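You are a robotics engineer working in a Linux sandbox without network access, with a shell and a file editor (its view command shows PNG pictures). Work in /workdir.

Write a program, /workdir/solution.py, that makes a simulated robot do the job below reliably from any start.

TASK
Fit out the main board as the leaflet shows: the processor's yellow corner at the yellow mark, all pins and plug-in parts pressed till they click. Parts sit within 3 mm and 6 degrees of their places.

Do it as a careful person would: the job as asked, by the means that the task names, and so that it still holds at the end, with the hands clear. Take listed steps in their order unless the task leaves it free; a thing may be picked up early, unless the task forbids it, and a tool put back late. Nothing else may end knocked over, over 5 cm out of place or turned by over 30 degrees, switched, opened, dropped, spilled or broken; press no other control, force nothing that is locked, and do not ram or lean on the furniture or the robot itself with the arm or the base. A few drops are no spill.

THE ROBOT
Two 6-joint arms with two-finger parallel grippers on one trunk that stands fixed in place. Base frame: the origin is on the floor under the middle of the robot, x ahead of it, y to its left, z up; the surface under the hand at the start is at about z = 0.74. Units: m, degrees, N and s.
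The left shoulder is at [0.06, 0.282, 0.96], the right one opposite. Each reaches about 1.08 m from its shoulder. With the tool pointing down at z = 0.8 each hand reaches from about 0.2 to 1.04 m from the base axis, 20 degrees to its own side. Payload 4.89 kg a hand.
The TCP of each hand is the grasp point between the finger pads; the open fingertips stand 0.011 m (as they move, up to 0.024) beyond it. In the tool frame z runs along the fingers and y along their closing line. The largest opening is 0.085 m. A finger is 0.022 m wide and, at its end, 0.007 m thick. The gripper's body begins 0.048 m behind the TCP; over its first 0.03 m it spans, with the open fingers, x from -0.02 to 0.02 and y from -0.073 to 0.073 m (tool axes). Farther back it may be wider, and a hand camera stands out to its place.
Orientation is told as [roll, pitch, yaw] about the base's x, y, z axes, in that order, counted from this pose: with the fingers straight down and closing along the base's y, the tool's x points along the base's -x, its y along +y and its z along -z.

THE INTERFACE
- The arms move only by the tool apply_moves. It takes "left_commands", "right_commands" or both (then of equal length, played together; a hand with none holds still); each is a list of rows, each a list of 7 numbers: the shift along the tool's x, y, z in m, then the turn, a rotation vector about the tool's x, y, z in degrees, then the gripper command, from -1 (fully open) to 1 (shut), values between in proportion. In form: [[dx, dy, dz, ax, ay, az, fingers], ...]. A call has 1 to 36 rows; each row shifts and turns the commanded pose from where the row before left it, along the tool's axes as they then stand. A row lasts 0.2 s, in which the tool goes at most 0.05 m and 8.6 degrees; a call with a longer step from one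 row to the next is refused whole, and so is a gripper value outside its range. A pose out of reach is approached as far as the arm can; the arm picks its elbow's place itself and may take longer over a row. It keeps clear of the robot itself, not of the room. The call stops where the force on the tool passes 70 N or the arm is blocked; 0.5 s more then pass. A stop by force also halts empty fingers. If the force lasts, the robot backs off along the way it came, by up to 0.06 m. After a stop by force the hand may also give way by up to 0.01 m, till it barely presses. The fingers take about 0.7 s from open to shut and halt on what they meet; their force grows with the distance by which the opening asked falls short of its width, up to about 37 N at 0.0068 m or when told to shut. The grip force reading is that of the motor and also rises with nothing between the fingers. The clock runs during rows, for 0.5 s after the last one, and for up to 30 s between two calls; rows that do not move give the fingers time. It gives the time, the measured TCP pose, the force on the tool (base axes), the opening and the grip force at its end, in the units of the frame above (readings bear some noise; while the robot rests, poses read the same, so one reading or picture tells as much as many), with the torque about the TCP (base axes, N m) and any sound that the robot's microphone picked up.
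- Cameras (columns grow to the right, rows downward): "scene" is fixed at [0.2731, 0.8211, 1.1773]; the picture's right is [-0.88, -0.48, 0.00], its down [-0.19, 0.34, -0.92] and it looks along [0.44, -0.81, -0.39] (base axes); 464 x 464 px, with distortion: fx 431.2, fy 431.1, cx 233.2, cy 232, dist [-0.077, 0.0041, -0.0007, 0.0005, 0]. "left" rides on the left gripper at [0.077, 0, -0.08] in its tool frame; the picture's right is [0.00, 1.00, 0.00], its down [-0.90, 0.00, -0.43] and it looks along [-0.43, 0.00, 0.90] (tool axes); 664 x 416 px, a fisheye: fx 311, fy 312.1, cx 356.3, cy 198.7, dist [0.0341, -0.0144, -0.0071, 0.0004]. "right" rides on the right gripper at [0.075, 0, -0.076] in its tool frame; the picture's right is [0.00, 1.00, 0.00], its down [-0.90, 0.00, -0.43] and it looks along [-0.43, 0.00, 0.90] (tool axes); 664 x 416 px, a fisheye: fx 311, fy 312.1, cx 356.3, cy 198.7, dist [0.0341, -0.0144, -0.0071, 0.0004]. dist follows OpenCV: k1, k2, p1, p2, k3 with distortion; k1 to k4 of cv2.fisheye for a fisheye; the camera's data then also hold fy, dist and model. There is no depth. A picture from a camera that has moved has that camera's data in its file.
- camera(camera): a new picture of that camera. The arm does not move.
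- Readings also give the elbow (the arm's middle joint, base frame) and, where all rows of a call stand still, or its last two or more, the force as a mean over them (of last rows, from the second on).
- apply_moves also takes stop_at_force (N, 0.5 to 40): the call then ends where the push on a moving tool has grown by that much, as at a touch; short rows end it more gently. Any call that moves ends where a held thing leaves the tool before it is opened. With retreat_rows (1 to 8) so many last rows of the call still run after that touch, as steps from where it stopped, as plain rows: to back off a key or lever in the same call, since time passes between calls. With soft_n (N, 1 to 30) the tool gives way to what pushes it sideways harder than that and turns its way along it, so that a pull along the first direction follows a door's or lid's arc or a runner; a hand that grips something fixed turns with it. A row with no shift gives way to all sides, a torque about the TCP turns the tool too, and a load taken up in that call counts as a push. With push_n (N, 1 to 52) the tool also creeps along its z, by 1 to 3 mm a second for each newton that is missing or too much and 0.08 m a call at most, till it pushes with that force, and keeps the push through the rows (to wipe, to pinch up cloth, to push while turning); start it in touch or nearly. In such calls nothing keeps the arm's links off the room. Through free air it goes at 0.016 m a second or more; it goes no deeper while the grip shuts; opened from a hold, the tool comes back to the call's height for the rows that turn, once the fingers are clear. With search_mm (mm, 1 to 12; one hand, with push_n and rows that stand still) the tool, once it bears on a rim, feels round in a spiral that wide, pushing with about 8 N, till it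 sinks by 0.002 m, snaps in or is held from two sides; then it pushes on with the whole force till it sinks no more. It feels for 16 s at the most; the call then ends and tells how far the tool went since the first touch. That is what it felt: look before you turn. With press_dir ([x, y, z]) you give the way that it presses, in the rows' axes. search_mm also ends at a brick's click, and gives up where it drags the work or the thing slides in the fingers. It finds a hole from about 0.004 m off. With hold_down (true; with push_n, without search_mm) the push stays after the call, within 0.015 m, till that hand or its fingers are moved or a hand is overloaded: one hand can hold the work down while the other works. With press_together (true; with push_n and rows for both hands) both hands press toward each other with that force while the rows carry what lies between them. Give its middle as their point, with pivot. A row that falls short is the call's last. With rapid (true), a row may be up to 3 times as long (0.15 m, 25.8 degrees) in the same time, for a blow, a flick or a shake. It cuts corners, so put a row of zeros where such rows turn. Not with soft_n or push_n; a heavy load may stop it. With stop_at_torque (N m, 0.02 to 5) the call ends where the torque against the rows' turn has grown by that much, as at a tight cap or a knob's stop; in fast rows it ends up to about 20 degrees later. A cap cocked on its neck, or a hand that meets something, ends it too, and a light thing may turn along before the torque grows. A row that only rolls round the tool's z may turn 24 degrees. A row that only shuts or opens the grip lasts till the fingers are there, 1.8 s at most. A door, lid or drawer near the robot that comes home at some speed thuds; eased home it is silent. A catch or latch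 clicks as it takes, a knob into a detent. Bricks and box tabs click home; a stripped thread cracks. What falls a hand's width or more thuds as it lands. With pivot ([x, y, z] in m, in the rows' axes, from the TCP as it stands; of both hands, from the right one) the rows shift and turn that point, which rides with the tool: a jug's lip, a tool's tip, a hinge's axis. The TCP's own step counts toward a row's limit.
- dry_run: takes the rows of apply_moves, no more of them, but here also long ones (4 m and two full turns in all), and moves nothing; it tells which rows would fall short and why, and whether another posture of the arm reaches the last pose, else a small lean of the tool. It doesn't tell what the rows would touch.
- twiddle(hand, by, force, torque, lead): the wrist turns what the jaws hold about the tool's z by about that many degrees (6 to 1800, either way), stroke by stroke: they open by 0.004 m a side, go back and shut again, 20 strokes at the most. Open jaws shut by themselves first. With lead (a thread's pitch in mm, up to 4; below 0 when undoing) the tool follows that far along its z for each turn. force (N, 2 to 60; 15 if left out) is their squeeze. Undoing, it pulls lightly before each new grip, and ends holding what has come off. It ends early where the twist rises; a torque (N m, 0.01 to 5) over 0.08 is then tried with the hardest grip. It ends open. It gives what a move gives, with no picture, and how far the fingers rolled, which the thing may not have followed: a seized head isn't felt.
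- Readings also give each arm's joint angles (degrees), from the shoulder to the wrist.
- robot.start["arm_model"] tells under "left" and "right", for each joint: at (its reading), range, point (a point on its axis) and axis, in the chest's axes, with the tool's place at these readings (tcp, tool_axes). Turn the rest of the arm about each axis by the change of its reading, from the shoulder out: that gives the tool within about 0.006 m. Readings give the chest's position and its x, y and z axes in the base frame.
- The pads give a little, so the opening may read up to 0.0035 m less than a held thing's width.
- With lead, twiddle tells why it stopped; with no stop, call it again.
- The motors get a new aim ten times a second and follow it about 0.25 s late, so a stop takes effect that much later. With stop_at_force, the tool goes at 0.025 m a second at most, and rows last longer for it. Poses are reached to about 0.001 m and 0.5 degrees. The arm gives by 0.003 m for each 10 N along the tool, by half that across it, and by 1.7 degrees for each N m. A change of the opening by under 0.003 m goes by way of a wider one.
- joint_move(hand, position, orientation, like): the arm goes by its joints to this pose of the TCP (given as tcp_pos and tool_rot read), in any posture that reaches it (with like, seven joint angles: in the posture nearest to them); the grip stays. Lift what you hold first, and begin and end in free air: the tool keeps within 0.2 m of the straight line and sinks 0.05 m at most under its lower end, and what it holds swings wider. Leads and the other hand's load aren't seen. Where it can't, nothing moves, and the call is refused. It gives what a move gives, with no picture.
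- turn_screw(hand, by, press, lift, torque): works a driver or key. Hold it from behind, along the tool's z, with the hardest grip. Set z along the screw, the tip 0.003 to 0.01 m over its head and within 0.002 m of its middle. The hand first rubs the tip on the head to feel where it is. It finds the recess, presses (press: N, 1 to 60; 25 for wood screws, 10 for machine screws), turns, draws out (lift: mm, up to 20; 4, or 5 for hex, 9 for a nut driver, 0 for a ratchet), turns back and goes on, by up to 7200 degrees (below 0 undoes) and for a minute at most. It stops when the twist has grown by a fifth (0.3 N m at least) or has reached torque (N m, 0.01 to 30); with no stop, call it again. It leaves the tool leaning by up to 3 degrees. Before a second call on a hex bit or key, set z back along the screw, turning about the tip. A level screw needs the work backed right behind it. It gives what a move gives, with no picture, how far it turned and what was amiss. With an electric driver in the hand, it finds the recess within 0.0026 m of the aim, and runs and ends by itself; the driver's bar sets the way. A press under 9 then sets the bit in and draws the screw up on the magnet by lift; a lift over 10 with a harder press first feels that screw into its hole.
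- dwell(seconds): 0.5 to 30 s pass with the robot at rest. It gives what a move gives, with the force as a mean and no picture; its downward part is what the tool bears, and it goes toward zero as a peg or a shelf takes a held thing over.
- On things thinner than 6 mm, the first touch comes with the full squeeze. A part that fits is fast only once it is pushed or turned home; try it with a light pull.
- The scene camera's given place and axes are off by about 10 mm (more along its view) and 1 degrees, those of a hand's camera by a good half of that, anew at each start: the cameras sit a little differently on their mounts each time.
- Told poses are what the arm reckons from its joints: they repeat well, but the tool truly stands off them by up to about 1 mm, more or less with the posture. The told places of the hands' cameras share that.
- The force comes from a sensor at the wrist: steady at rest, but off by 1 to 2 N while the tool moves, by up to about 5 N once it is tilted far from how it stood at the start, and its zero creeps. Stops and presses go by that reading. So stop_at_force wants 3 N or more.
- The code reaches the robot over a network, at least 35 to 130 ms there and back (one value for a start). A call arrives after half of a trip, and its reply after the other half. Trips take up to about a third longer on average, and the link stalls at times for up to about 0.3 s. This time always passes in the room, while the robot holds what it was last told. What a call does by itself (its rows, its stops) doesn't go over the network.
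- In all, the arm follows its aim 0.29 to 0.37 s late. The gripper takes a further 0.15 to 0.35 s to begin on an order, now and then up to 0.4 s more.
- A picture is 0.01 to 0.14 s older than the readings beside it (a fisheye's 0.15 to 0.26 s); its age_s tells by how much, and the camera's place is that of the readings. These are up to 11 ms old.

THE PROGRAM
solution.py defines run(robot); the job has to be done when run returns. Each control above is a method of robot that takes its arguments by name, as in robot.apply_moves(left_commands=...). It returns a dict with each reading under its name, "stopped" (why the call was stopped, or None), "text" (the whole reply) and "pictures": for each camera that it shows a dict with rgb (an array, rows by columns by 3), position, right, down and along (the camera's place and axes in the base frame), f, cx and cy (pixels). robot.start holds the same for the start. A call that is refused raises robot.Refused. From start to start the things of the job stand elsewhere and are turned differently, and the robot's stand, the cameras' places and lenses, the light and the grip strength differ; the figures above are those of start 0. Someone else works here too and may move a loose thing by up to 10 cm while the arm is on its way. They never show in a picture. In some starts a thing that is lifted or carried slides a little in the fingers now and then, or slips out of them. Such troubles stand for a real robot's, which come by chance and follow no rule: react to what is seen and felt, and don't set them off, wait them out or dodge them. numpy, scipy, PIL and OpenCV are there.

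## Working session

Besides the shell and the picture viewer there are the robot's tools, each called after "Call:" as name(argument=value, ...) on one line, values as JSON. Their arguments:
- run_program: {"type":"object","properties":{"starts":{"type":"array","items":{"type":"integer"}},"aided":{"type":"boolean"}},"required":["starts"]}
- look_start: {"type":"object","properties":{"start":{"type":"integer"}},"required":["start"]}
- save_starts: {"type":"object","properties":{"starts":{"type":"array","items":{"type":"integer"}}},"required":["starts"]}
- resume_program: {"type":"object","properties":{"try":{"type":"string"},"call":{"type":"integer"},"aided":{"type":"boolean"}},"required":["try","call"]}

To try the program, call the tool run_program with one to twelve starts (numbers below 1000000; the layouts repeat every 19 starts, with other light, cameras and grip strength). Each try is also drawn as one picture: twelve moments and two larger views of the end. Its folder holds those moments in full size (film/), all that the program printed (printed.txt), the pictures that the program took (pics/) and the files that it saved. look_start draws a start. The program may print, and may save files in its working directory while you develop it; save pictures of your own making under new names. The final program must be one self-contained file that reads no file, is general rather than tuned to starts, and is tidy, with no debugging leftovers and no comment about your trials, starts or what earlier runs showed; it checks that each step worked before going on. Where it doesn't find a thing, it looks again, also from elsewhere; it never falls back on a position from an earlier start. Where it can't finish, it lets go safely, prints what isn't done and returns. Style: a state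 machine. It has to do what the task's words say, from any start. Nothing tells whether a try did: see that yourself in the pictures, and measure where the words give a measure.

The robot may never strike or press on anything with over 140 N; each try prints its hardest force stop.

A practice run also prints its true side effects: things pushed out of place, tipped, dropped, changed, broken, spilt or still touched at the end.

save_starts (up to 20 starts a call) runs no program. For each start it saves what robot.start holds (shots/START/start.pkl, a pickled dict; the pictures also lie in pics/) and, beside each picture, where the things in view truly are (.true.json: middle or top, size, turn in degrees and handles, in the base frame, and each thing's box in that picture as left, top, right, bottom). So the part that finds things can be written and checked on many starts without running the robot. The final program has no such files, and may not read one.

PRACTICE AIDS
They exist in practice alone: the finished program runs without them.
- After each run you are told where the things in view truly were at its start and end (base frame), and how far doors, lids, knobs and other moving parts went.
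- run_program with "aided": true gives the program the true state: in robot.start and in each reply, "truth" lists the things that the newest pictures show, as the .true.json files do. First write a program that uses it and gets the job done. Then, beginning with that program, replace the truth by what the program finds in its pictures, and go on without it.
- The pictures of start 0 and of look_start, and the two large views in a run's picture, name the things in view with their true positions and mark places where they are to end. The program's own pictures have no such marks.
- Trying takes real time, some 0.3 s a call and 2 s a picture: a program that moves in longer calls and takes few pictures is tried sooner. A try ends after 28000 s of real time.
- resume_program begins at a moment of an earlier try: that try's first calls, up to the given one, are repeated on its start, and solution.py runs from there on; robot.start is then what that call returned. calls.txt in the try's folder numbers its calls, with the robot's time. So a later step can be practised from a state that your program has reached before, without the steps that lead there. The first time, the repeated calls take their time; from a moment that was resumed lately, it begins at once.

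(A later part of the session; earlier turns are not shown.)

Call:
run_program(starts=[88,89,90,91,92,93,94,95,96,97])

```text
start 88: the program ran to its end; ended at 1310 s after 540 calls; force stops 0; side effects: none; picture: runs/030_start88/film.png
truly, at the start (base frame, m): main board middle [0.686, 0.066, 0.759], turned 1.0 degrees; processor middle [0.913, -0.128, 0.759], turned -15.0 degrees; finned cooler middle [0.892, -0.208, 0.762], turned -105.0 degrees; push pin middle [0.818, -0.081, 0.751], turned -118.0 degrees; push pin middle [0.862, -0.114, 0.751], turned -55.0 degrees; push pin middle [0.803, -0.277, 0.747], turned -88.0 degrees; push pin middle [0.853, -0.295, 0.746], turned -66.0 degrees; memory card middle [0.743, -0.137, 0.761], turned -105.0 degrees; memory card middle [0.777, -0.146, 0.761], turned -105.0 degrees; sound card middle [0.941, 0.177, 0.744], turned 88.0 degrees; network card middle [0.994, 0.242, 0.742], turned 110.0 degrees; square heat sink middle [0.878, 0.027, 0.75], turned 39.0 degrees; narrow heat sink middle [0.949, 0.088, 0.751], turned 63.0 degrees; disk module middle [0.778, 0.318, 0.766], turned -90.0 degrees; security module middle [0.778, 0.268, 0.76], turned -90.0 degrees; boot stick middle [0.778, 0.218, 0.766], turned -90.0 degrees
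truly, at the end (base frame, m): main board middle [0.686, 0.066, 0.759], turned 1.0 degrees; finned cooler middle [0.722, 0.086, 0.786], turned 91.0 degrees; push pin middle [0.759, 0.124, 0.783], turned 67.0 degrees; push pin middle [0.685, 0.048, 0.783], turned -13.0 degrees; push pin middle [0.684, 0.123, 0.783], turned -10.0 degrees; push pin middle [0.76, 0.049, 0.782], turned -10.0 degrees; memory card middle [0.723, -0.008, 0.777], turned 1.0 degrees; memory card middle [0.723, 0.016, 0.777], turned 1.0 degrees; sound card middle [0.591, 0.11, 0.793], turned 1.0 degrees; network card middle [0.629, 0.123, 0.793], turned 1.0 degrees; square heat sink middle [0.63, 0.048, 0.771], turned -89.0 degrees; narrow heat sink middle [0.787, 0.089, 0.772], turned -179.0 degrees; disk module middle [0.591, -0.014, 0.781], turned 0.0 degrees; security module middle [0.629, -0.014, 0.775], turned 1.0 degrees; boot stick middle [0.589, 0.018, 0.781], turned 1.0 degrees; start button block middle [0.627, 0.013, 0.773], turned -179.0 degrees
The board is fitted out.

start 89: the program ran to its end; ended at 1176 s after 528 calls; force stops 0; side effects: none; picture: runs/030_start89/film.png
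truly, at the start (base frame, m): main board middle [0.535, 0.026, 0.759], turned -90.0 degrees; processor middle [0.647, -0.136, 0.759], turned 0.0 degrees; finned cooler middle [0.376, -0.197, 0.757], turned -30.0 degrees; push pin middle [0.629, -0.193, 0.751], turned 122.0 degrees; push pin middle [0.593, -0.223, 0.751], turned 82.0 degrees; push pin middle [0.621, -0.254, 0.751], turned -73.0 degrees; push pin middle [0.725, -0.297, 0.746], turned 112.0 degrees; memory card middle [0.485, -0.188, 0.761], turned -90.0 degrees; memory card middle [0.52, -0.188, 0.761], turned -90.0 degrees; sound card middle [0.711, 0.069, 0.741], turned -80.0 degrees; network card middle [0.675, 0.253, 0.746], turned 179.0 degrees; square heat sink middle [0.723, 0.394, 0.75], turned 17.0 degrees; narrow heat sink middle [0.43, 0.293, 0.754], turned 111.0 degrees; disk module middle [0.51, 0.303, 0.766], turned -91.0 degrees; security module middle [0.509, 0.253, 0.76], turned -91.0 degrees; boot stick middle [0.508, 0.203, 0.766], turned -91.0 degrees
truly, at the end (base frame, m): main board middle [0.535, 0.026, 0.759], turned -90.0 degrees; finned cooler middle [0.554, -0.01, 0.786], turned 90.0 degrees; push pin middle [0.517, 0.027, 0.783], turned -90.0 degrees; push pin middle [0.592, -0.048, 0.783], turned -74.0 degrees; push pin middle [0.517, -0.047, 0.783], turned 80.0 degrees; push pin middle [0.592, 0.027, 0.783], turned -177.0 degrees; memory card middle [0.485, -0.01, 0.777], turned -90.0 degrees; memory card middle [0.461, -0.01, 0.777], turned -90.0 degrees; sound card middle [0.581, 0.12, 0.793], turned -90.0 degrees; network card middle [0.593, 0.082, 0.793], turned -90.0 degrees; square heat sink middle [0.518, 0.082, 0.771], turned -1.0 degrees; narrow heat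 sink middle [0.556, -0.075, 0.772], turned -91.0 degrees; disk module middle [0.456, 0.122, 0.781], turned -90.0 degrees; security module middle [0.456, 0.084, 0.775], turned -91.0 degrees; boot stick middle [0.488, 0.124, 0.781], turned -90.0 degrees; start button block middle [0.483, 0.086, 0.773], turned 90.0 degrees
The board is fitted out.

start 90: the program ran to its end; ended at 1167 s after 507 calls; force stops 0; side effects: none; picture: runs/030_start90/film.png
truly, at the start (base frame, m): main board middle [0.62, 0.04, 0.759], turned -90.0 degrees; processor middle [0.586, -0.146, 0.759], turned 14.0 degrees; finned cooler middle [0.66, -0.227, 0.762], turned 84.0 degrees; push pin middle [0.503, -0.162, 0.766], turned 104.0 degrees; push pin middle [0.53, -0.164, 0.751], turned 93.0 degrees; push pin middle [0.409, -0.223, 0.749], turned -85.0 degrees; push pin middle [0.421, -0.265, 0.749], turned -28.0 degrees; memory card middle [0.442, -0.236, 0.761], turned -76.0 degrees; memory card middle [0.476, -0.227, 0.761], turned -76.0 degrees; sound card middle [0.766, 0.338, 0.741], turned -72.0 degrees; network card middle [0.775, 0.16, 0.742], turned -178.0 degrees; square heat sink middle [0.667, 0.366, 0.75], turned -83.0 degrees; narrow heat sink middle [0.416, -0.018, 0.751], turned 79.0 degrees; disk module middle [0.578, 0.318, 0.766], turned -90.0 degrees; security module middle [0.578, 0.268, 0.76], turned -90.0 degrees; boot stick middle [0.578, 0.218, 0.766], turned -90.0 degrees
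truly, at the end (base frame, m): main board middle [0.62, 0.04, 0.759], turned -90.0 degrees; finned cooler middle [0.64, 0.004, 0.786], turned 0.0 degrees; push pin middle [0.602, 0.042, 0.783], turned -60.0 degrees; push pin middle [0.678, -0.034, 0.783], turned -167.0 degrees; push pin middle [0.603, -0.033, 0.783], turned -166.0 degrees; push pin middle [0.677, 0.041, 0.783], turned 160.0 degrees; memory card middle [0.57, 0.004, 0.777], turned -90.0 degrees; memory card middle [0.546, 0.004, 0.777], turned -90.0 degrees; sound card middle [0.665, 0.134, 0.793], turned -90.0 degrees; network card middle [0.677, 0.096, 0.793], turned -90.0 degrees; square heat sink middle [0.603, 0.096, 0.771], turned -90.0 degrees; narrow heat sink middle [0.642, -0.061, 0.772], turned -90.0 degrees; disk module middle [0.541, 0.136, 0.781], turned -91.0 degrees; security module middle [0.541, 0.098, 0.775], turned -90.0 degrees; boot stick middle [0.573, 0.138, 0.781], turned -90.0 degrees; start button block middle [0.568, 0.1, 0.773], turned -90.0 degrees
The board is fitted out.

start 91: the program ran to its end; ended at 1204 s after 528 calls; force stops 0; side effects: none; picture: runs/030_start91/film.png
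truly, at the start (base frame, m): main board middle [0.529, 0.042, 0.759], turned -88.0 degrees; processor middle [0.663, -0.133, 0.759], turned -1.0 degrees; finned cooler middle [0.679, -0.23, 0.762], turned 85.0 degrees; push pin middle [0.554, -0.157, 0.751], turned 157.0 degrees; push pin middle [0.47, -0.172, 0.749], turned -125.0 degrees; push pin middle [0.411, -0.162, 0.746], turned 115.0 degrees; push pin middle [0.43, -0.33, 0.746], turned -124.0 degrees; memory card middle [0.501, -0.183, 0.761], turned -91.0 degrees; memory card middle [0.536, -0.184, 0.761], turned -91.0 degrees; sound card middle [0.778, 0.277, 0.741], turned -56.0 degrees; network card middle [0.659, 0.236, 0.751], turned -158.0 degrees; square heat sink middle [0.374, 0.275, 0.75], turned -70.0 degrees; narrow heat sink middle [0.344, 0.203, 0.751], turned 133.0 degrees; disk module middle [0.528, 0.318, 0.766], turned -90.0 degrees; security module middle [0.528, 0.268, 0.76], turned -90.0 degrees; boot stick middle [0.528, 0.218, 0.766], turned -90.0 degrees
truly, at the end (base frame, m): main board middle [0.529, 0.042, 0.759], turned -88.0 degrees; finned cooler middle [0.55, 0.007, 0.786], turned -178.0 degrees; push pin middle [0.587, 0.046, 0.783], turned 17.0 degrees; push pin middle [0.515, -0.032, 0.783], turned 46.0 degrees; push pin middle [0.512, 0.043, 0.783], turned 171.0 degrees; push pin middle [0.59, -0.03, 0.783], turned 92.0 degrees; memory card middle [0.457, 0.003, 0.777], turned -88.0 degrees; memory card middle [0.481, 0.004, 0.777], turned -88.0 degrees; sound card middle [0.571, 0.138, 0.793], turned -88.0 degrees; network card middle [0.585, 0.1, 0.793], turned -87.0 degrees; square heat sink middle [0.51, 0.097, 0.771], turned -178.0 degrees; narrow heat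 sink middle [0.555, -0.058, 0.772], turned 92.0 degrees; disk module middle [0.447, 0.135, 0.781], turned -88.0 degrees; security module middle [0.448, 0.097, 0.775], turned -88.0 degrees; boot stick middle [0.479, 0.138, 0.781], turned -88.0 degrees; start button block middle [0.475, 0.1, 0.773], turned 92.0 degrees
The board is fitted out.

start 92: the program ran to its end; ended at 1253 s after 548 calls; force stops 0; side effects: none; picture: runs/030_start92/film.png
truly, at the start (base frame, m): main board middle [0.584, 0.031, 0.759], turned -92.0 degrees; processor middle [0.697, -0.136, 0.759], turned 0.0 degrees; finned cooler middle [0.776, -0.248, 0.76], turned -54.0 degrees; push pin middle [0.623, -0.219, 0.751], turned -18.0 degrees; push pin middle [0.638, -0.153, 0.751], turned -65.0 degrees; push pin middle [0.671, -0.293, 0.746], turned 30.0 degrees; push pin middle [0.614, -0.289, 0.746], turned -159.0 degrees; memory card middle [0.535, -0.188, 0.761], turned -90.0 degrees; memory card middle [0.57, -0.188, 0.761], turned -90.0 degrees; sound card middle [0.773, 0.114, 0.741], turned -49.0 degrees; network card middle [0.78, 0.324, 0.744], turned -151.0 degrees; square heat sink middle [0.686, 0.342, 0.755], turned 94.0 degrees; narrow heat sink middle [0.491, 0.264, 0.754], turned 71.0 degrees; disk module middle [0.578, 0.318, 0.766], turned -90.0 degrees; security module middle [0.578, 0.268, 0.76], turned -90.0 degrees; boot stick middle [0.578, 0.218, 0.766], turned -90.0 degrees
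truly, at the end (base frame, m): main board middle [0.583, 0.031, 0.759], turned -92.0 degrees; finned cooler middle [0.603, -0.006, 0.786], turned -2.0 degrees; push pin middle [0.641, 0.031, 0.783], turned -167.0 degrees; push pin middle [0.638, -0.045, 0.783], turned -81.0 degrees; push pin middle [0.566, 0.033, 0.783], turned -89.0 degrees; push pin middle [0.563, -0.042, 0.783], turned 102.0 degrees; memory card middle [0.508, -0.002, 0.777], turned -92.0 degrees; memory card middle [0.532, -0.003, 0.777], turned -92.0 degrees; sound card middle [0.632, 0.123, 0.793], turned -92.0 degrees; network card middle [0.643, 0.085, 0.793], turned -92.0 degrees; square heat sink middle [0.569, 0.088, 0.771], turned 88.0 degrees; narrow heat sink middle [0.602, -0.071, 0.772], turned 88.0 degrees; disk module middle [0.508, 0.13, 0.781], turned -92.0 degrees; security module middle [0.507, 0.092, 0.775], turned -92.0 degrees; boot stick middle [0.54, 0.131, 0.781], turned -92.0 degrees; start button block middle [0.534, 0.093, 0.773], turned 88.0 degrees
The board is fitted out.

start 93: the program ran to its end; ended at 1308 s after 555 calls; force stops 0; side effects: none; picture: runs/030_start93/film.png
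truly, at the start (base frame, m): main board middle [0.704, 0.129, 0.759], turned -92.0 degrees; processor middle [0.797, -0.071, 0.759], turned 1.0 degrees; finned cooler middle [0.798, -0.153, 0.762], turned -89.0 degrees; push pin middle [0.724, -0.129, 0.751], turned 92.0 degrees; push pin middle [0.601, -0.104, 0.747], turned -54.0 degrees; push pin middle [0.569, -0.157, 0.747], turned -177.0 degrees; push pin middle [0.59, -0.188, 0.746], turned 66.0 degrees; memory card middle [0.636, -0.125, 0.761], turned -89.0 degrees; memory card middle [0.671, -0.125, 0.761], turned -89.0 degrees; sound card middle [0.79, 0.38, 0.751], turned 126.0 degrees; network card middle [0.589, 0.317, 0.745], turned -41.0 degrees; square heat sink middle [0.892, 0.477, 0.75], turned -46.0 degrees; narrow heat sink middle [0.521, 0.059, 0.751], turned -123.0 degrees; disk module middle [0.678, 0.418, 0.766], turned -90.0 degrees; security module middle [0.678, 0.368, 0.76], turned -90.0 degrees; boot stick middle [0.678, 0.318, 0.766], turned -90.0 degrees
truly, at the end (base frame, m): main board middle [0.704, 0.129, 0.759], turned -92.0 degrees; finned cooler middle [0.723, 0.092, 0.786], turned 178.0 degrees; push pin middle [0.684, 0.056, 0.783], turned -39.0 degrees; push pin middle [0.762, 0.129, 0.783], turned -13.0 degrees; push pin middle [0.686, 0.131, 0.783], turned 87.0 degrees; push pin middle [0.759, 0.054, 0.783], turned 15.0 degrees; memory card middle [0.629, 0.095, 0.777], turned -92.0 degrees; memory card middle [0.653, 0.095, 0.777], turned -92.0 degrees; sound card middle [0.752, 0.222, 0.793], turned -92.0 degrees; network card middle [0.763, 0.183, 0.793], turned -92.0 degrees; square heat sink middle [0.689, 0.186, 0.771], turned -2.0 degrees; narrow heat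 sink middle [0.723, 0.027, 0.772], turned -92.0 degrees; disk module middle [0.628, 0.228, 0.781], turned -92.0 degrees; security module middle [0.627, 0.19, 0.775], turned -92.0 degrees; boot stick middle [0.66, 0.229, 0.781], turned -92.0 degrees; start button block middle [0.654, 0.191, 0.773], turned -92.0 degrees
sound card: the sound card slipped out of the fingers
The board is fitted out.

start 94: the program ran to its end; ended at 1271 s after 565 calls; force stops 0; side effects: none; picture: runs/030_start94/film.png
truly, at the start (base frame, m): main board middle [0.659, 0.047, 0.759], turned -91.0 degrees; processor middle [0.675, -0.131, 0.759], turned 1.0 degrees; finned cooler middle [0.749, -0.223, 0.761], turned 7.0 degrees; push pin middle [0.583, -0.176, 0.751], turned 24.0 degrees; push pin middle [0.629, -0.248, 0.751], turned 94.0 degrees; push pin middle [0.513, -0.297, 0.746], turned -61.0 degrees; push pin middle [0.627, -0.3, 0.746], turned 120.0 degrees; memory card middle [0.514, -0.187, 0.761], turned -89.0 degrees; memory card middle [0.549, -0.186, 0.761], turned -89.0 degrees; sound card middle [0.716, 0.321, 0.749], turned 109.0 degrees; network card middle [0.672, 0.267, 0.778], turned 180.0 degrees; square heat sink middle [0.428, 0.139, 0.75], turned -61.0 degrees; narrow heat sink middle [0.82, 0.33, 0.751], turned -177.0 degrees; disk module middle [0.578, 0.318, 0.766], turned -90.0 degrees; security module middle [0.578, 0.268, 0.76], turned -90.0 degrees; boot stick middle [0.578, 0.218, 0.766], turned -90.0 degrees
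truly, at the end (base frame, m): main board middle [0.659, 0.047, 0.759], turned -91.0 degrees; finned cooler middle [0.679, 0.011, 0.786], turned -1.0 degrees; push pin middle [0.717, 0.048, 0.783], turned -76.0 degrees; push pin middle [0.642, 0.048, 0.783], turned 17.0 degrees; push pin middle [0.716, -0.027, 0.783], turned 165.0 degrees; push pin middle [0.641, -0.027, 0.783], turned 165.0 degrees; memory card middle [0.585, 0.012, 0.777], turned -91.0 degrees; memory card middle [0.609, 0.011, 0.777], turned -91.0 degrees; sound card middle [0.706, 0.14, 0.793], turned -91.0 degrees; network card middle [0.717, 0.102, 0.793], turned -91.0 degrees; square heat sink middle [0.643, 0.103, 0.771], turned -1.0 degrees; narrow heat sink middle [0.68, -0.054, 0.772], turned -91.0 degrees; disk module middle [0.581, 0.144, 0.781], turned -91.0 degrees; security module middle [0.581, 0.106, 0.775], turned -91.0 degrees; boot stick middle [0.613, 0.145, 0.781], turned -91.0 degrees; start button block middle [0.608, 0.107, 0.773], turned -91.0 degrees
cooler: the cooler slipped out of the fingers
push pin: the push pin slipped out of the fingers
push pin: the fingers met something on their way to the push pin
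The board is fitted out.

start 95: the program ran to its end; ended at 1249 s after 538 calls; force stops 0; side effects: none; picture: runs/030_start95/film.png
truly, at the start (base frame, m): main board middle [0.656, 0.044, 0.759], turned -173.0 degrees; processor middle [0.781, -0.128, 0.759], turned -3.0 degrees; finned cooler middle [0.81, -0.219, 0.762], turned 4.0 degrees; push pin middle [0.724, -0.131, 0.751], turned -105.0 degrees; push pin middle [0.715, -0.104, 0.751], turned -102.0 degrees; push pin middle [0.729, -0.237, 0.751], turned -39.0 degrees; push pin middle [0.676, -0.289, 0.746], turned -177.0 degrees; memory card middle [0.617, -0.171, 0.761], turned -93.0 degrees; memory card middle [0.652, -0.173, 0.761], turned -93.0 degrees; sound card middle [0.943, 0.311, 0.741], turned 175.0 degrees; network card middle [0.758, 0.363, 0.745], turned -150.0 degrees; square heat sink middle [0.878, 0.048, 0.75], turned 154.0 degrees; narrow heat sink middle [0.562, 0.355, 0.751], turned -62.0 degrees; disk module middle [0.678, 0.318, 0.766], turned -90.0 degrees; security module middle [0.678, 0.268, 0.76], turned -90.0 degrees; boot stick middle [0.678, 0.218, 0.766], turned -90.0 degrees
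truly, at the end (base frame, m): main board middle [0.656, 0.044, 0.759], turned -173.0 degrees; finned cooler middle [0.623, 0.019, 0.786], turned 7.0 degrees; push pin middle [0.664, -0.013, 0.783], turned -40.0 degrees; push pin middle [0.581, 0.052, 0.783], turned 72.0 degrees; push pin middle [0.655, 0.062, 0.783], turned -102.0 degrees; push pin middle [0.59, -0.022, 0.783], turned -72.0 degrees; memory card middle [0.611, 0.113, 0.777], turned -173.0 degrees; memory card middle [0.614, 0.089, 0.777], turned -173.0 degrees; sound card middle [0.755, 0.01, 0.793], turned -173.0 degrees; network card middle [0.718, -0.007, 0.793], turned -173.0 degrees; square heat sink middle [0.709, 0.067, 0.771], turned -83.0 degrees; narrow heat sink middle [0.558, 0.009, 0.772], turned -173.0 degrees; disk module middle [0.741, 0.134, 0.781], turned -173.0 degrees; security module middle [0.704, 0.129, 0.775], turned -173.0 degrees; boot stick middle [0.747, 0.102, 0.781], turned -173.0 degrees; start button block middle [0.709, 0.103, 0.773], turned -173.0 degrees
The board is fitted out.

start 96: the program ran to its end; ended at 1245 s after 551 calls; force stops 0; side effects: none; picture: runs/030_start96/film.png
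truly, at the start (base frame, m): main board middle [0.579, 0.036, 0.759], turned -92.0 degrees; processor middle [0.703, -0.132, 0.759], turned 0.0 degrees; finned cooler middle [0.683, -0.272, 0.761], turned 0.0 degrees; push pin middle [0.618, -0.126, 0.766], turned 90.0 degrees; push pin middle [0.504, -0.155, 0.747], turned -71.0 degrees; push pin middle [0.654, -0.161, 0.751], turned -138.0 degrees; push pin middle [0.604, -0.224, 0.751], turned -53.0 degrees; memory card middle [0.54, -0.182, 0.761], turned -90.0 degrees; memory card middle [0.575, -0.183, 0.761], turned -90.0 degrees; sound card middle [0.771, 0.335, 0.742], turned -56.0 degrees; network card middle [0.713, 0.204, 0.75], turned 148.0 degrees; square heat sink middle [0.759, 0.012, 0.75], turned -30.0 degrees; narrow heat sink middle [0.625, 0.349, 0.755], turned 152.0 degrees; disk module middle [0.586, 0.316, 0.766], turned -90.0 degrees; security module middle [0.587, 0.266, 0.76], turned -90.0 degrees; boot stick middle [0.587, 0.216, 0.766], turned -90.0 degrees
truly, at the end (base frame, m): main board middle [0.579, 0.036, 0.759], turned -92.0 degrees; finned cooler middle [0.598, 0.0, 0.786], turned 88.0 degrees; push pin middle [0.561, 0.038, 0.783], turned 118.0 degrees; push pin middle [0.559, -0.037, 0.783], turned 93.0 degrees; push pin middle [0.634, -0.039, 0.783], turned 90.0 degrees; push pin middle [0.636, 0.036, 0.783], turned -22.0 degrees; memory card middle [0.504, 0.002, 0.777], turned -92.0 degrees; memory card middle [0.528, 0.002, 0.777], turned -92.0 degrees; sound card middle [0.627, 0.129, 0.793], turned -92.0 degrees; network card middle [0.638, 0.09, 0.793], turned -92.0 degrees; square heat sink middle [0.563, 0.093, 0.771], turned 178.0 degrees; narrow heat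 sink middle [0.597, -0.066, 0.772], turned -92.0 degrees; disk module middle [0.503, 0.135, 0.781], turned -92.0 degrees; security module middle [0.502, 0.097, 0.775], turned -92.0 degrees; boot stick middle [0.535, 0.136, 0.781], turned -92.0 degrees; start button block middle [0.529, 0.098, 0.773], turned -91.0 degrees
The board is fitted out.

start 97: the program ran to its end; ended at 1280 s after 545 calls; force stops 0; side effects: none; picture: runs/030_start97/film.png
truly, at the start (base frame, m): main board middle [0.696, 0.147, 0.759], turned -91.0 degrees; processor middle [0.752, -0.041, 0.759], turned 12.0 degrees; finned cooler middle [0.809, -0.148, 0.762], turned 18.0 degrees; push pin middle [0.646, -0.038, 0.749], turned 176.0 degrees; push pin middle [0.694, -0.068, 0.751], turned 101.0 degrees; push pin middle [0.714, -0.137, 0.751], turned -88.0 degrees; push pin middle [0.708, -0.095, 0.751], turned -25.0 degrees; memory card middle [0.605, -0.126, 0.761], turned -78.0 degrees; memory card middle [0.639, -0.119, 0.761], turned -78.0 degrees; sound card middle [0.812, 0.379, 0.745], turned -137.0 degrees; network card middle [0.45, 0.359, 0.742], turned 74.0 degrees; square heat sink middle [0.705, 0.37, 0.755], turned -159.0 degrees; narrow heat sink middle [0.516, 0.26, 0.751], turned 103.0 degrees; disk module middle [0.628, 0.418, 0.766], turned -90.0 degrees; security module middle [0.628, 0.368, 0.76], turned -90.0 degrees; boot stick middle [0.628, 0.318, 0.766], turned -90.0 degrees
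truly, at the end (base frame, m): main board middle [0.696, 0.147, 0.759], turned -91.0 degrees; finned cooler middle [0.716, 0.11, 0.786], turned 0.0 degrees; push pin middle [0.753, 0.073, 0.783], turned -14.0 degrees; push pin middle [0.753, 0.147, 0.783], turned 130.0 degrees; push pin middle [0.679, 0.148, 0.783], turned -109.0 degrees; push pin middle [0.678, 0.073, 0.783], turned 165.0 degrees; memory card middle [0.621, 0.111, 0.777], turned -91.0 degrees; memory card middle [0.645, 0.111, 0.777], turned -91.0 degrees; sound card middle [0.743, 0.24, 0.793], turned -91.0 degrees; network card middle [0.754, 0.202, 0.793], turned -91.0 degrees; square heat sink middle [0.68, 0.203, 0.771], turned -1.0 degrees; narrow heat sink middle [0.717, 0.045, 0.772], turned -91.0 degrees; disk module middle [0.618, 0.244, 0.781], turned -91.0 degrees; security module middle [0.618, 0.206, 0.775], turned -92.0 degrees; boot stick middle [0.65, 0.245, 0.781], turned -91.0 degrees; start button block middle [0.645, 0.207, 0.773], turned 89.0 degrees
The board is fitted out.
```

```bash
cd /workdir; ls runs/030_start88 runs/030_start88/film; ls runs/030_start88/pics | wc -l; ls runs/030_start88/pics | tail -8; head -c 1500 runs/030_start88/calls.txt; echo; for s in 88 89 90 91 92 93 94 95 96 97; do echo $s $(grep -c -i "click\|snap" runs/030_start$s/calls.txt) $(grep -c -i "thud" runs/030_start$s/calls.txt); cat runs/030_start$s/printed.txt | cut -c1-150; done; cat dev/cpu.py | head -60
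```

```text
runs/030_start88:
calls.txt
film
film.png
pics
printed.txt
solution.py

runs/030_start88/film:
00_0s.png
01_50s.png
02_76s.png
03_165s.png
04_242s.png
05_339s.png
06_422s.png
07_588s.png
08_808s.png
09_1055s.png
10_1172s.png
11_1310s.png
310
584_left.json
584_left.png
586_left.json
586_left.png
588_right.json
588_right.png
590_right.json
590_right.png
1 1.8 s apply_moves
2 1.9 s camera
3 4.0 s apply_moves
4 4.2 s camera
5 6.9 s apply_moves
6 7.0 s camera
7 9.1 s apply_moves
8 9.3 s camera
9 11.4 s apply_moves
10 11.6 s camera
11 13.9 s apply_moves
12 14.1 s camera
13 15.8 s apply_moves
14 15.9 s camera
15 18.1 s apply_moves
16 18.2 s camera
17 20.3 s apply_moves
18 20.5 s camera
19 23.2 s apply_moves
20 23.3 s camera
21 25.6 s apply_moves
22 25.7 s camera
23 27.9 s apply_moves
24 28.0 s camera
25 30.3 s apply_moves
26 30.5 s camera
27 32.2 s apply_moves
28 32.3 s camera
29 34.6 s apply_moves
30 34.8 s camera
31 36.9 s apply_moves
32 37.0 s camera
33 49.6 s apply_moves
34 49.8 s camera
35 52.2 s apply_moves
36 56.1 s apply_moves
37 56.2 s camera
38 58.8 s apply_moves
39 62.7 s apply_moves
40 62.8 s camera
41 70.7 s apply_moves
42 73.8 s apply_moves
43 73.9 s camera
44 76.1 s apply_moves
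45 80.0 s apply_moves
46 80.2 s camera
47 82.5 s apply_moves
48 86.3 s apply_moves
49 86.5 s camera
50 120.9 s apply_moves
51 121.0 s camera
52 123.0 s apply_moves
53 126.9 s apply_moves
54 127.0 s camera
55 129.8 s apply_moves
56 132.1 s apply_moves
57 134.1 s apply_moves
58 136.5 s apply_moves
59 140.2 s apply_moves
60 142.0 s apply_moves
61 142.2 s camera
62 147.1 s apply_moves
63 147.2 s camera
64 149.8 s apply_moves
65 151.6 s apply_moves
66 153.0 s apply_moves
67 155.3 s apply_moves
68 157.3 s apply_moves
69 157.4 s camera
70 157.6 s camera
71 164.7 s apply_moves
72 164.8 s camera
73 167.1 s apply_moves
74 171.4 s apply_moves
75 171.5 
88 0 0
The board is fitted out.
89 0 0
The board is fitted out.
90 0 0
The board is fitted out.
91 0 0
The board is fitted out.
92 0 0
The board is fitted out.
93 0 0
sound card: the sound card slipped out of the fingers
The board is fitted out.
94 0 0
cooler: the cooler slipped out of the fingers
push pin: the push pin slipped out of the fingers
push pin: the fingers met something on their way to the push pin
The board is fitted out.
95 0 0
The board is fitted out.
96 0 0
The board is fitted out.
97 0 0
The board is fitted out.
exec(open('/workdir/dev/lib.py').read())
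ims=[]
for run in sys.argv[1:]:
    E=events(run); idx=[i for i,e in enumerate(E) if e['tag']=='fitted' and e['name']=='processor' and e['score']>0.3]
    e=loadev(run,idx[-1]); v=max(e['views'],key=lambda v:unit(v.eye-e['pose'][:3,3])[2])
    ims.append(rectv(v,e['before']@shift(z=2),(-42,42),(-42,42),0.36,0,text=run[4:]))
save('t.png',tile(ims,5))
```

View /workdir/runs/030_start94/film.png

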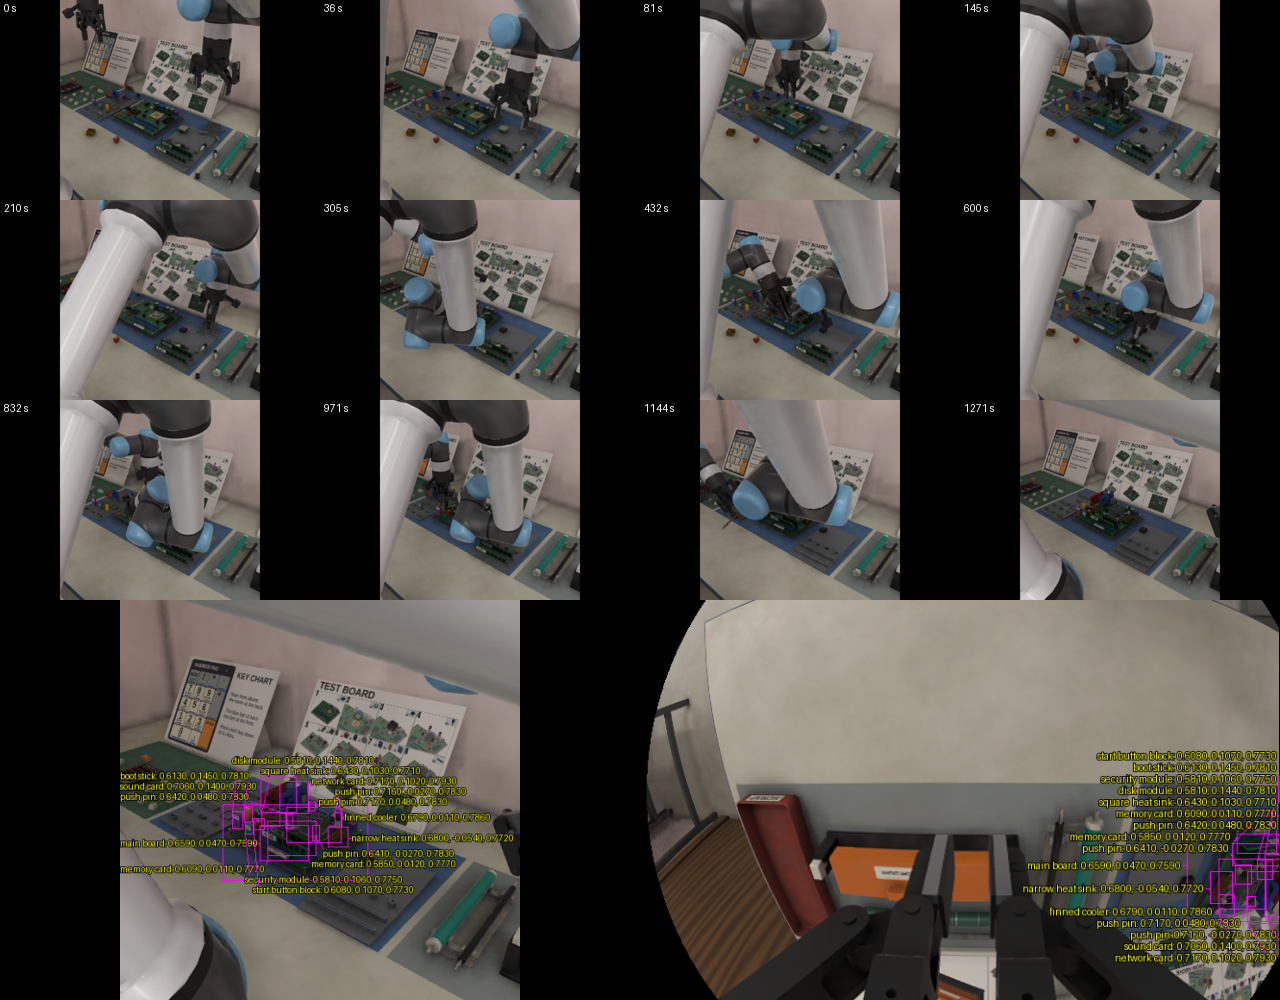

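```bash
cd /workdir; cat dev/lib.py | head -90; cat runs/030_start88/pics/590_right.json; cat dev/pp.py
```

```text
import glob,os,pickle,sys,json,time
os.environ.setdefault('OPENBLAS_NUM_THREADS','1')
for _f in sorted(glob.glob('/workdir/src/[a-y]_*.py')): exec(compile(open(_f).read(),_f,'exec'))
np.set_printoptions(precision=2,suppress=True,linewidth=170)
def told_place(p): return frame(p['position'],p['along'],p['down'])
def toolpose(st,h): return pose(st[h+'_tcp_pos'],Rotation.from_euler('xyz',st[h+'_tool_rot'],degrees=True).as_matrix()@DOWN[:3,:3])
def mklens(start,h):
    if isinstance(start,int): start=pickle.load(open(f'/workdir/shots/{start}/start.pkl','rb'))
    return Lens(start['pictures'][h],toolpose(start,h))
def save(f,im): cv2.imwrite('/workdir/v/'+f,im[...,::-1] if im.ndim==3 else im)
def tile(ims,cols):
    h=max(i.shape[0] for i in ims); w=max(i.shape[1] for i in ims); M=np.zeros(((len(ims)+cols-1)//cols*h,cols*w,3),np.uint8)
    for k,i in enumerate(ims): M[k//cols*h:k//cols*h+i.shape[0],k%cols*w:k%cols*w+i.shape[1]]=i
    return M
def draw(view,items,centre=None,half=None,size=480,gam=0.7,around=(),box=None,text=''):
    if box is None:
        c=view.pixels(np.array(centre)); r=half/np.linalg.norm(centre-view.eye)*view.lens.focus[0]; box=(c[0]-r,c[1]-r,c[0]+r,c[1]+r)
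    s=size/(box[2]-box[0]); H=int((box[3]-box[1])*s)
    im=cv2.warpAffine(view.rgb,np.array([[s,0,-s*box[0]],[0,s,-s*box[1]]]),(size,H),flags=cv2.INTER_CUBIC)
    im=(255*(im/255.)**gam).astype(np.uint8)
    for shape,T in items:
        ar=[a for a in list(around)+view.hands if a[0] is not shape]
        e=Edges(view,shape,T,ar,2); m=e.pull(T,0.9)[3]
        for p,a,w,k in zip(e.pixels,e.across,e.weight,m):
            t=np.array([a[1],-a[0]])*min(0.8,4/s); q=[tuple(np.round(((p+d)-box[:2])*s*16).astype(int)) for d in (-t,t)]
            cv2.line(im,q[0],q[1],(0,255,0) if k>0.4 else (255,0,255),1,cv2.LINE_AA,4)
    cv2.putText(im,text,(3,14),0,0.5,(255,255,0),1)
    return im
def show6(T): return np.r_[T[:3,3]*1e3,np.degrees(rotation_vector(T))]
def logviews(run,start):
    L=pickle.load(open(f'/workdir/runs/{run}/log.pkl','rb')); lens={h:mklens(start,h) for h in('left','right')}; V=[]
    for r in L:
        (h,p),=r['pictures'].items(); v=View(p['rgb'],lens[h],r['st'].get('read',told_place(p)@inverse(lens[h].told)),r['st'][h+'_opening']); v.hand=h; v.st=r['st']; V.append(v)
    return V,lens
def baviews(run,start):
    sys.path.insert(0,'/workdir/dev'); import base
    fs,cc,_=pickle.load(open(f'/workdir/runs/{run}/ba.pkl','rb')); lens={h:mklens(start,h) for h in('left','right')}; V=[]
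    for f,c in zip(fs,cc):
        if '000_' in f: continue
        h='left' if 'left' in f else 'right'; p=json.load(open('/workdir/'+f[:-4]+'.json')); p['rgb']=c.rgb
        v=View(p['rgb'],lens[h],pose(c.p,c.R)@inverse(lens[h].mount),0.0853); v.hand=h; v.name=f[-13:]; V.append(v)
    return V,lens
def facefit(shape,obs,reach=3,only=None,prior=1.5,quiet=False):
    """obs: list of (view,T,around). prints face positions of each solid."""
    data={}
    for v,T,around in obs:
        e=Edges(v,shape,T,[a for a in list(around)+v.hands if a[0] is not shape],reach)
        pts,slope,_,_=e.pull(T,1); slope=slope@T[:3,:3]
        done=np.zeros(len(pts),bool)
        for k,s in list(enumerate(shape.solids))[::-1]:
            if not s.sharp: continue
            q=apply(inverse(s.place),e.points); g=slope@s.place[:3,:3]; tol=2e-5
            inz=(q[:,2]>s.span[0]-tol)&(q[:,2]<s.span[1]+tol)
            cols=[(np.abs(q[:,2]-z)<tol)*g[:,2] for z in s.span]
            if s.radius:
                d=q[:,:2]-s.outline.mean(0); on=inz&(np.abs(np.linalg.norm(d,axis=1)-s.radius)<tol)
                cols+=[g[:,0],g[:,1],np.sum(unit(d)*g[:,:2],1)/2]
            else:
                st,run,out=s.sides(); D=q[:,:2]@out[:,:2].T-np.sum(out[:,:2]*st,1); on=inz&(np.abs(D.max(1))<tol)
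                cols+=[(np.abs(D[:,j])<tol)*(g@out[j]) for j in range(len(out))]
            on&=~done; done|=on
            if on.any(): data.setdefault(k,[]).append((np.array(cols).T[on]*MM,e.steps[on],e.trust[on],e.weight[on]))
    res={}
    for k in sorted(data):
        if only is not None and k not in only: continue
        s=shape.solids[k]; J,S,Tr,W=[np.concatenate(c) for c in zip(*data[k])]; x=np.zeros(J.shape[1])
        for sp in list(np.geomspace(reach/2,0.5,8))+[0.5]*3:
            miss=S-(J@x)[:,None]; m=Tr*np.exp(-.5*(miss/sp)**2); r=(miss*m**2).sum(1)/((m**2).sum(1)+1e-12); w=W*m.max(1)/(m.max(1)+.3)/sp**2*0.1
            A=J.T@(J*w[:,None])+np.eye(len(x))/prior**2; x+=np.linalg.solve(A,J.T@(w*r)-x/prior**2)
        sd=np.sqrt(np.diag(np.linalg.inv(A))); f=lambda a,d:('%.2f'%a if d<0.12 else '%.1f?'%a if d<0.5 else '(%.1f)'%a)
        o=s.place[:3,3]*1e3; ax=s.place[:3,:3]; nm=lambda n:'xyz'[np.abs(n).argmax()]
        def val(n,off): # n: world dir, off: along n
            sg=np.sign(n[np.abs(n).argmax()]); return sg*(off+n@o)
        txt=nm(ax[:,2])+'[%s %s]'%tuple(f(val(ax[:,2],s.span[i]*1e3+x[i]),sd[i]) for i in (0,1))
        if s.radius:
            c=s.outline.mean(0)*1e3; txt+=' c %s %s d %s'%(f(val(ax[:,0],c[0]+x[2]),sd[2]),f(val(ax[:,1],c[1]+x[3]),sd[3]),f(2e3*s.radius+x[4],sd[4]))
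        else:
            st,run,out=s.sides(); vs=[]
            for j in range(len(out)):
                n=ax@out[j]; vs.append((nm(n) if np.abs(n).max()>.999 else '/',val(n,out[j,:2]@st[j]*1e3+x[2+j]) if np.abs(n).max()>.999 else x[2+j],sd[2+j]))
            for a in 'xyz/':
                u=sorted((b,c) for n,b,c in vs if n==a)
                if u: txt+=' %s[%s]'%(a,' '.join(f(*t) for t in u))+('c%.2f w%.2f'%((u[0][0]+u[1][0])/2,u[1][0]-u[0][0]) if len(u)==2 and a!='/' else '')
        if not quiet: print(k,s.colour,txt,'m%.2f'%np.average(m.max(1),weights=W))
        res[k]=x
    return res
sys.path.insert(0,'/workdir/dev')
def srun(s): return ('007' if s<10 else '008')+f'_start{s}'
def struth(s):
    L=pickle.load(open(f'/workdir/runs/{srun(s)}/log.pkl','rb')); T={}
{"position": [0.5367, -0.0201, 0.9085], "right": [-0.8404, 0.3384, -0.4233], "down": [-0.0539, 0.725, 0.6865], "along": [0.5393, 0.5998, -0.5911], "f": 311.0, "cx": 356.3, "cy": 198.7, "fy": 312.1, "dist": [0.0341, -0.0144, -0.0071, 0.0004], "model": "fisheye", "age_s": 0.198}exec(open('/workdir/dev/lib.py').read())
ims=[]
for a in sys.argv[1:]:
    run,cs=a.split(':'); F=picfiles(run)
    for c in cs.split(','):
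        im=cv2.imread(F[int(c)])[...,::-1]; im=np.ascontiguousarray((255*(im/255)**0.75).astype(np.uint8)); cv2.putText(im,run[4:]+' #'+c,(4,14),0,0.5,(255,255,0),1); ims.append(im)
save('pp.png',tile(ims,2))
```

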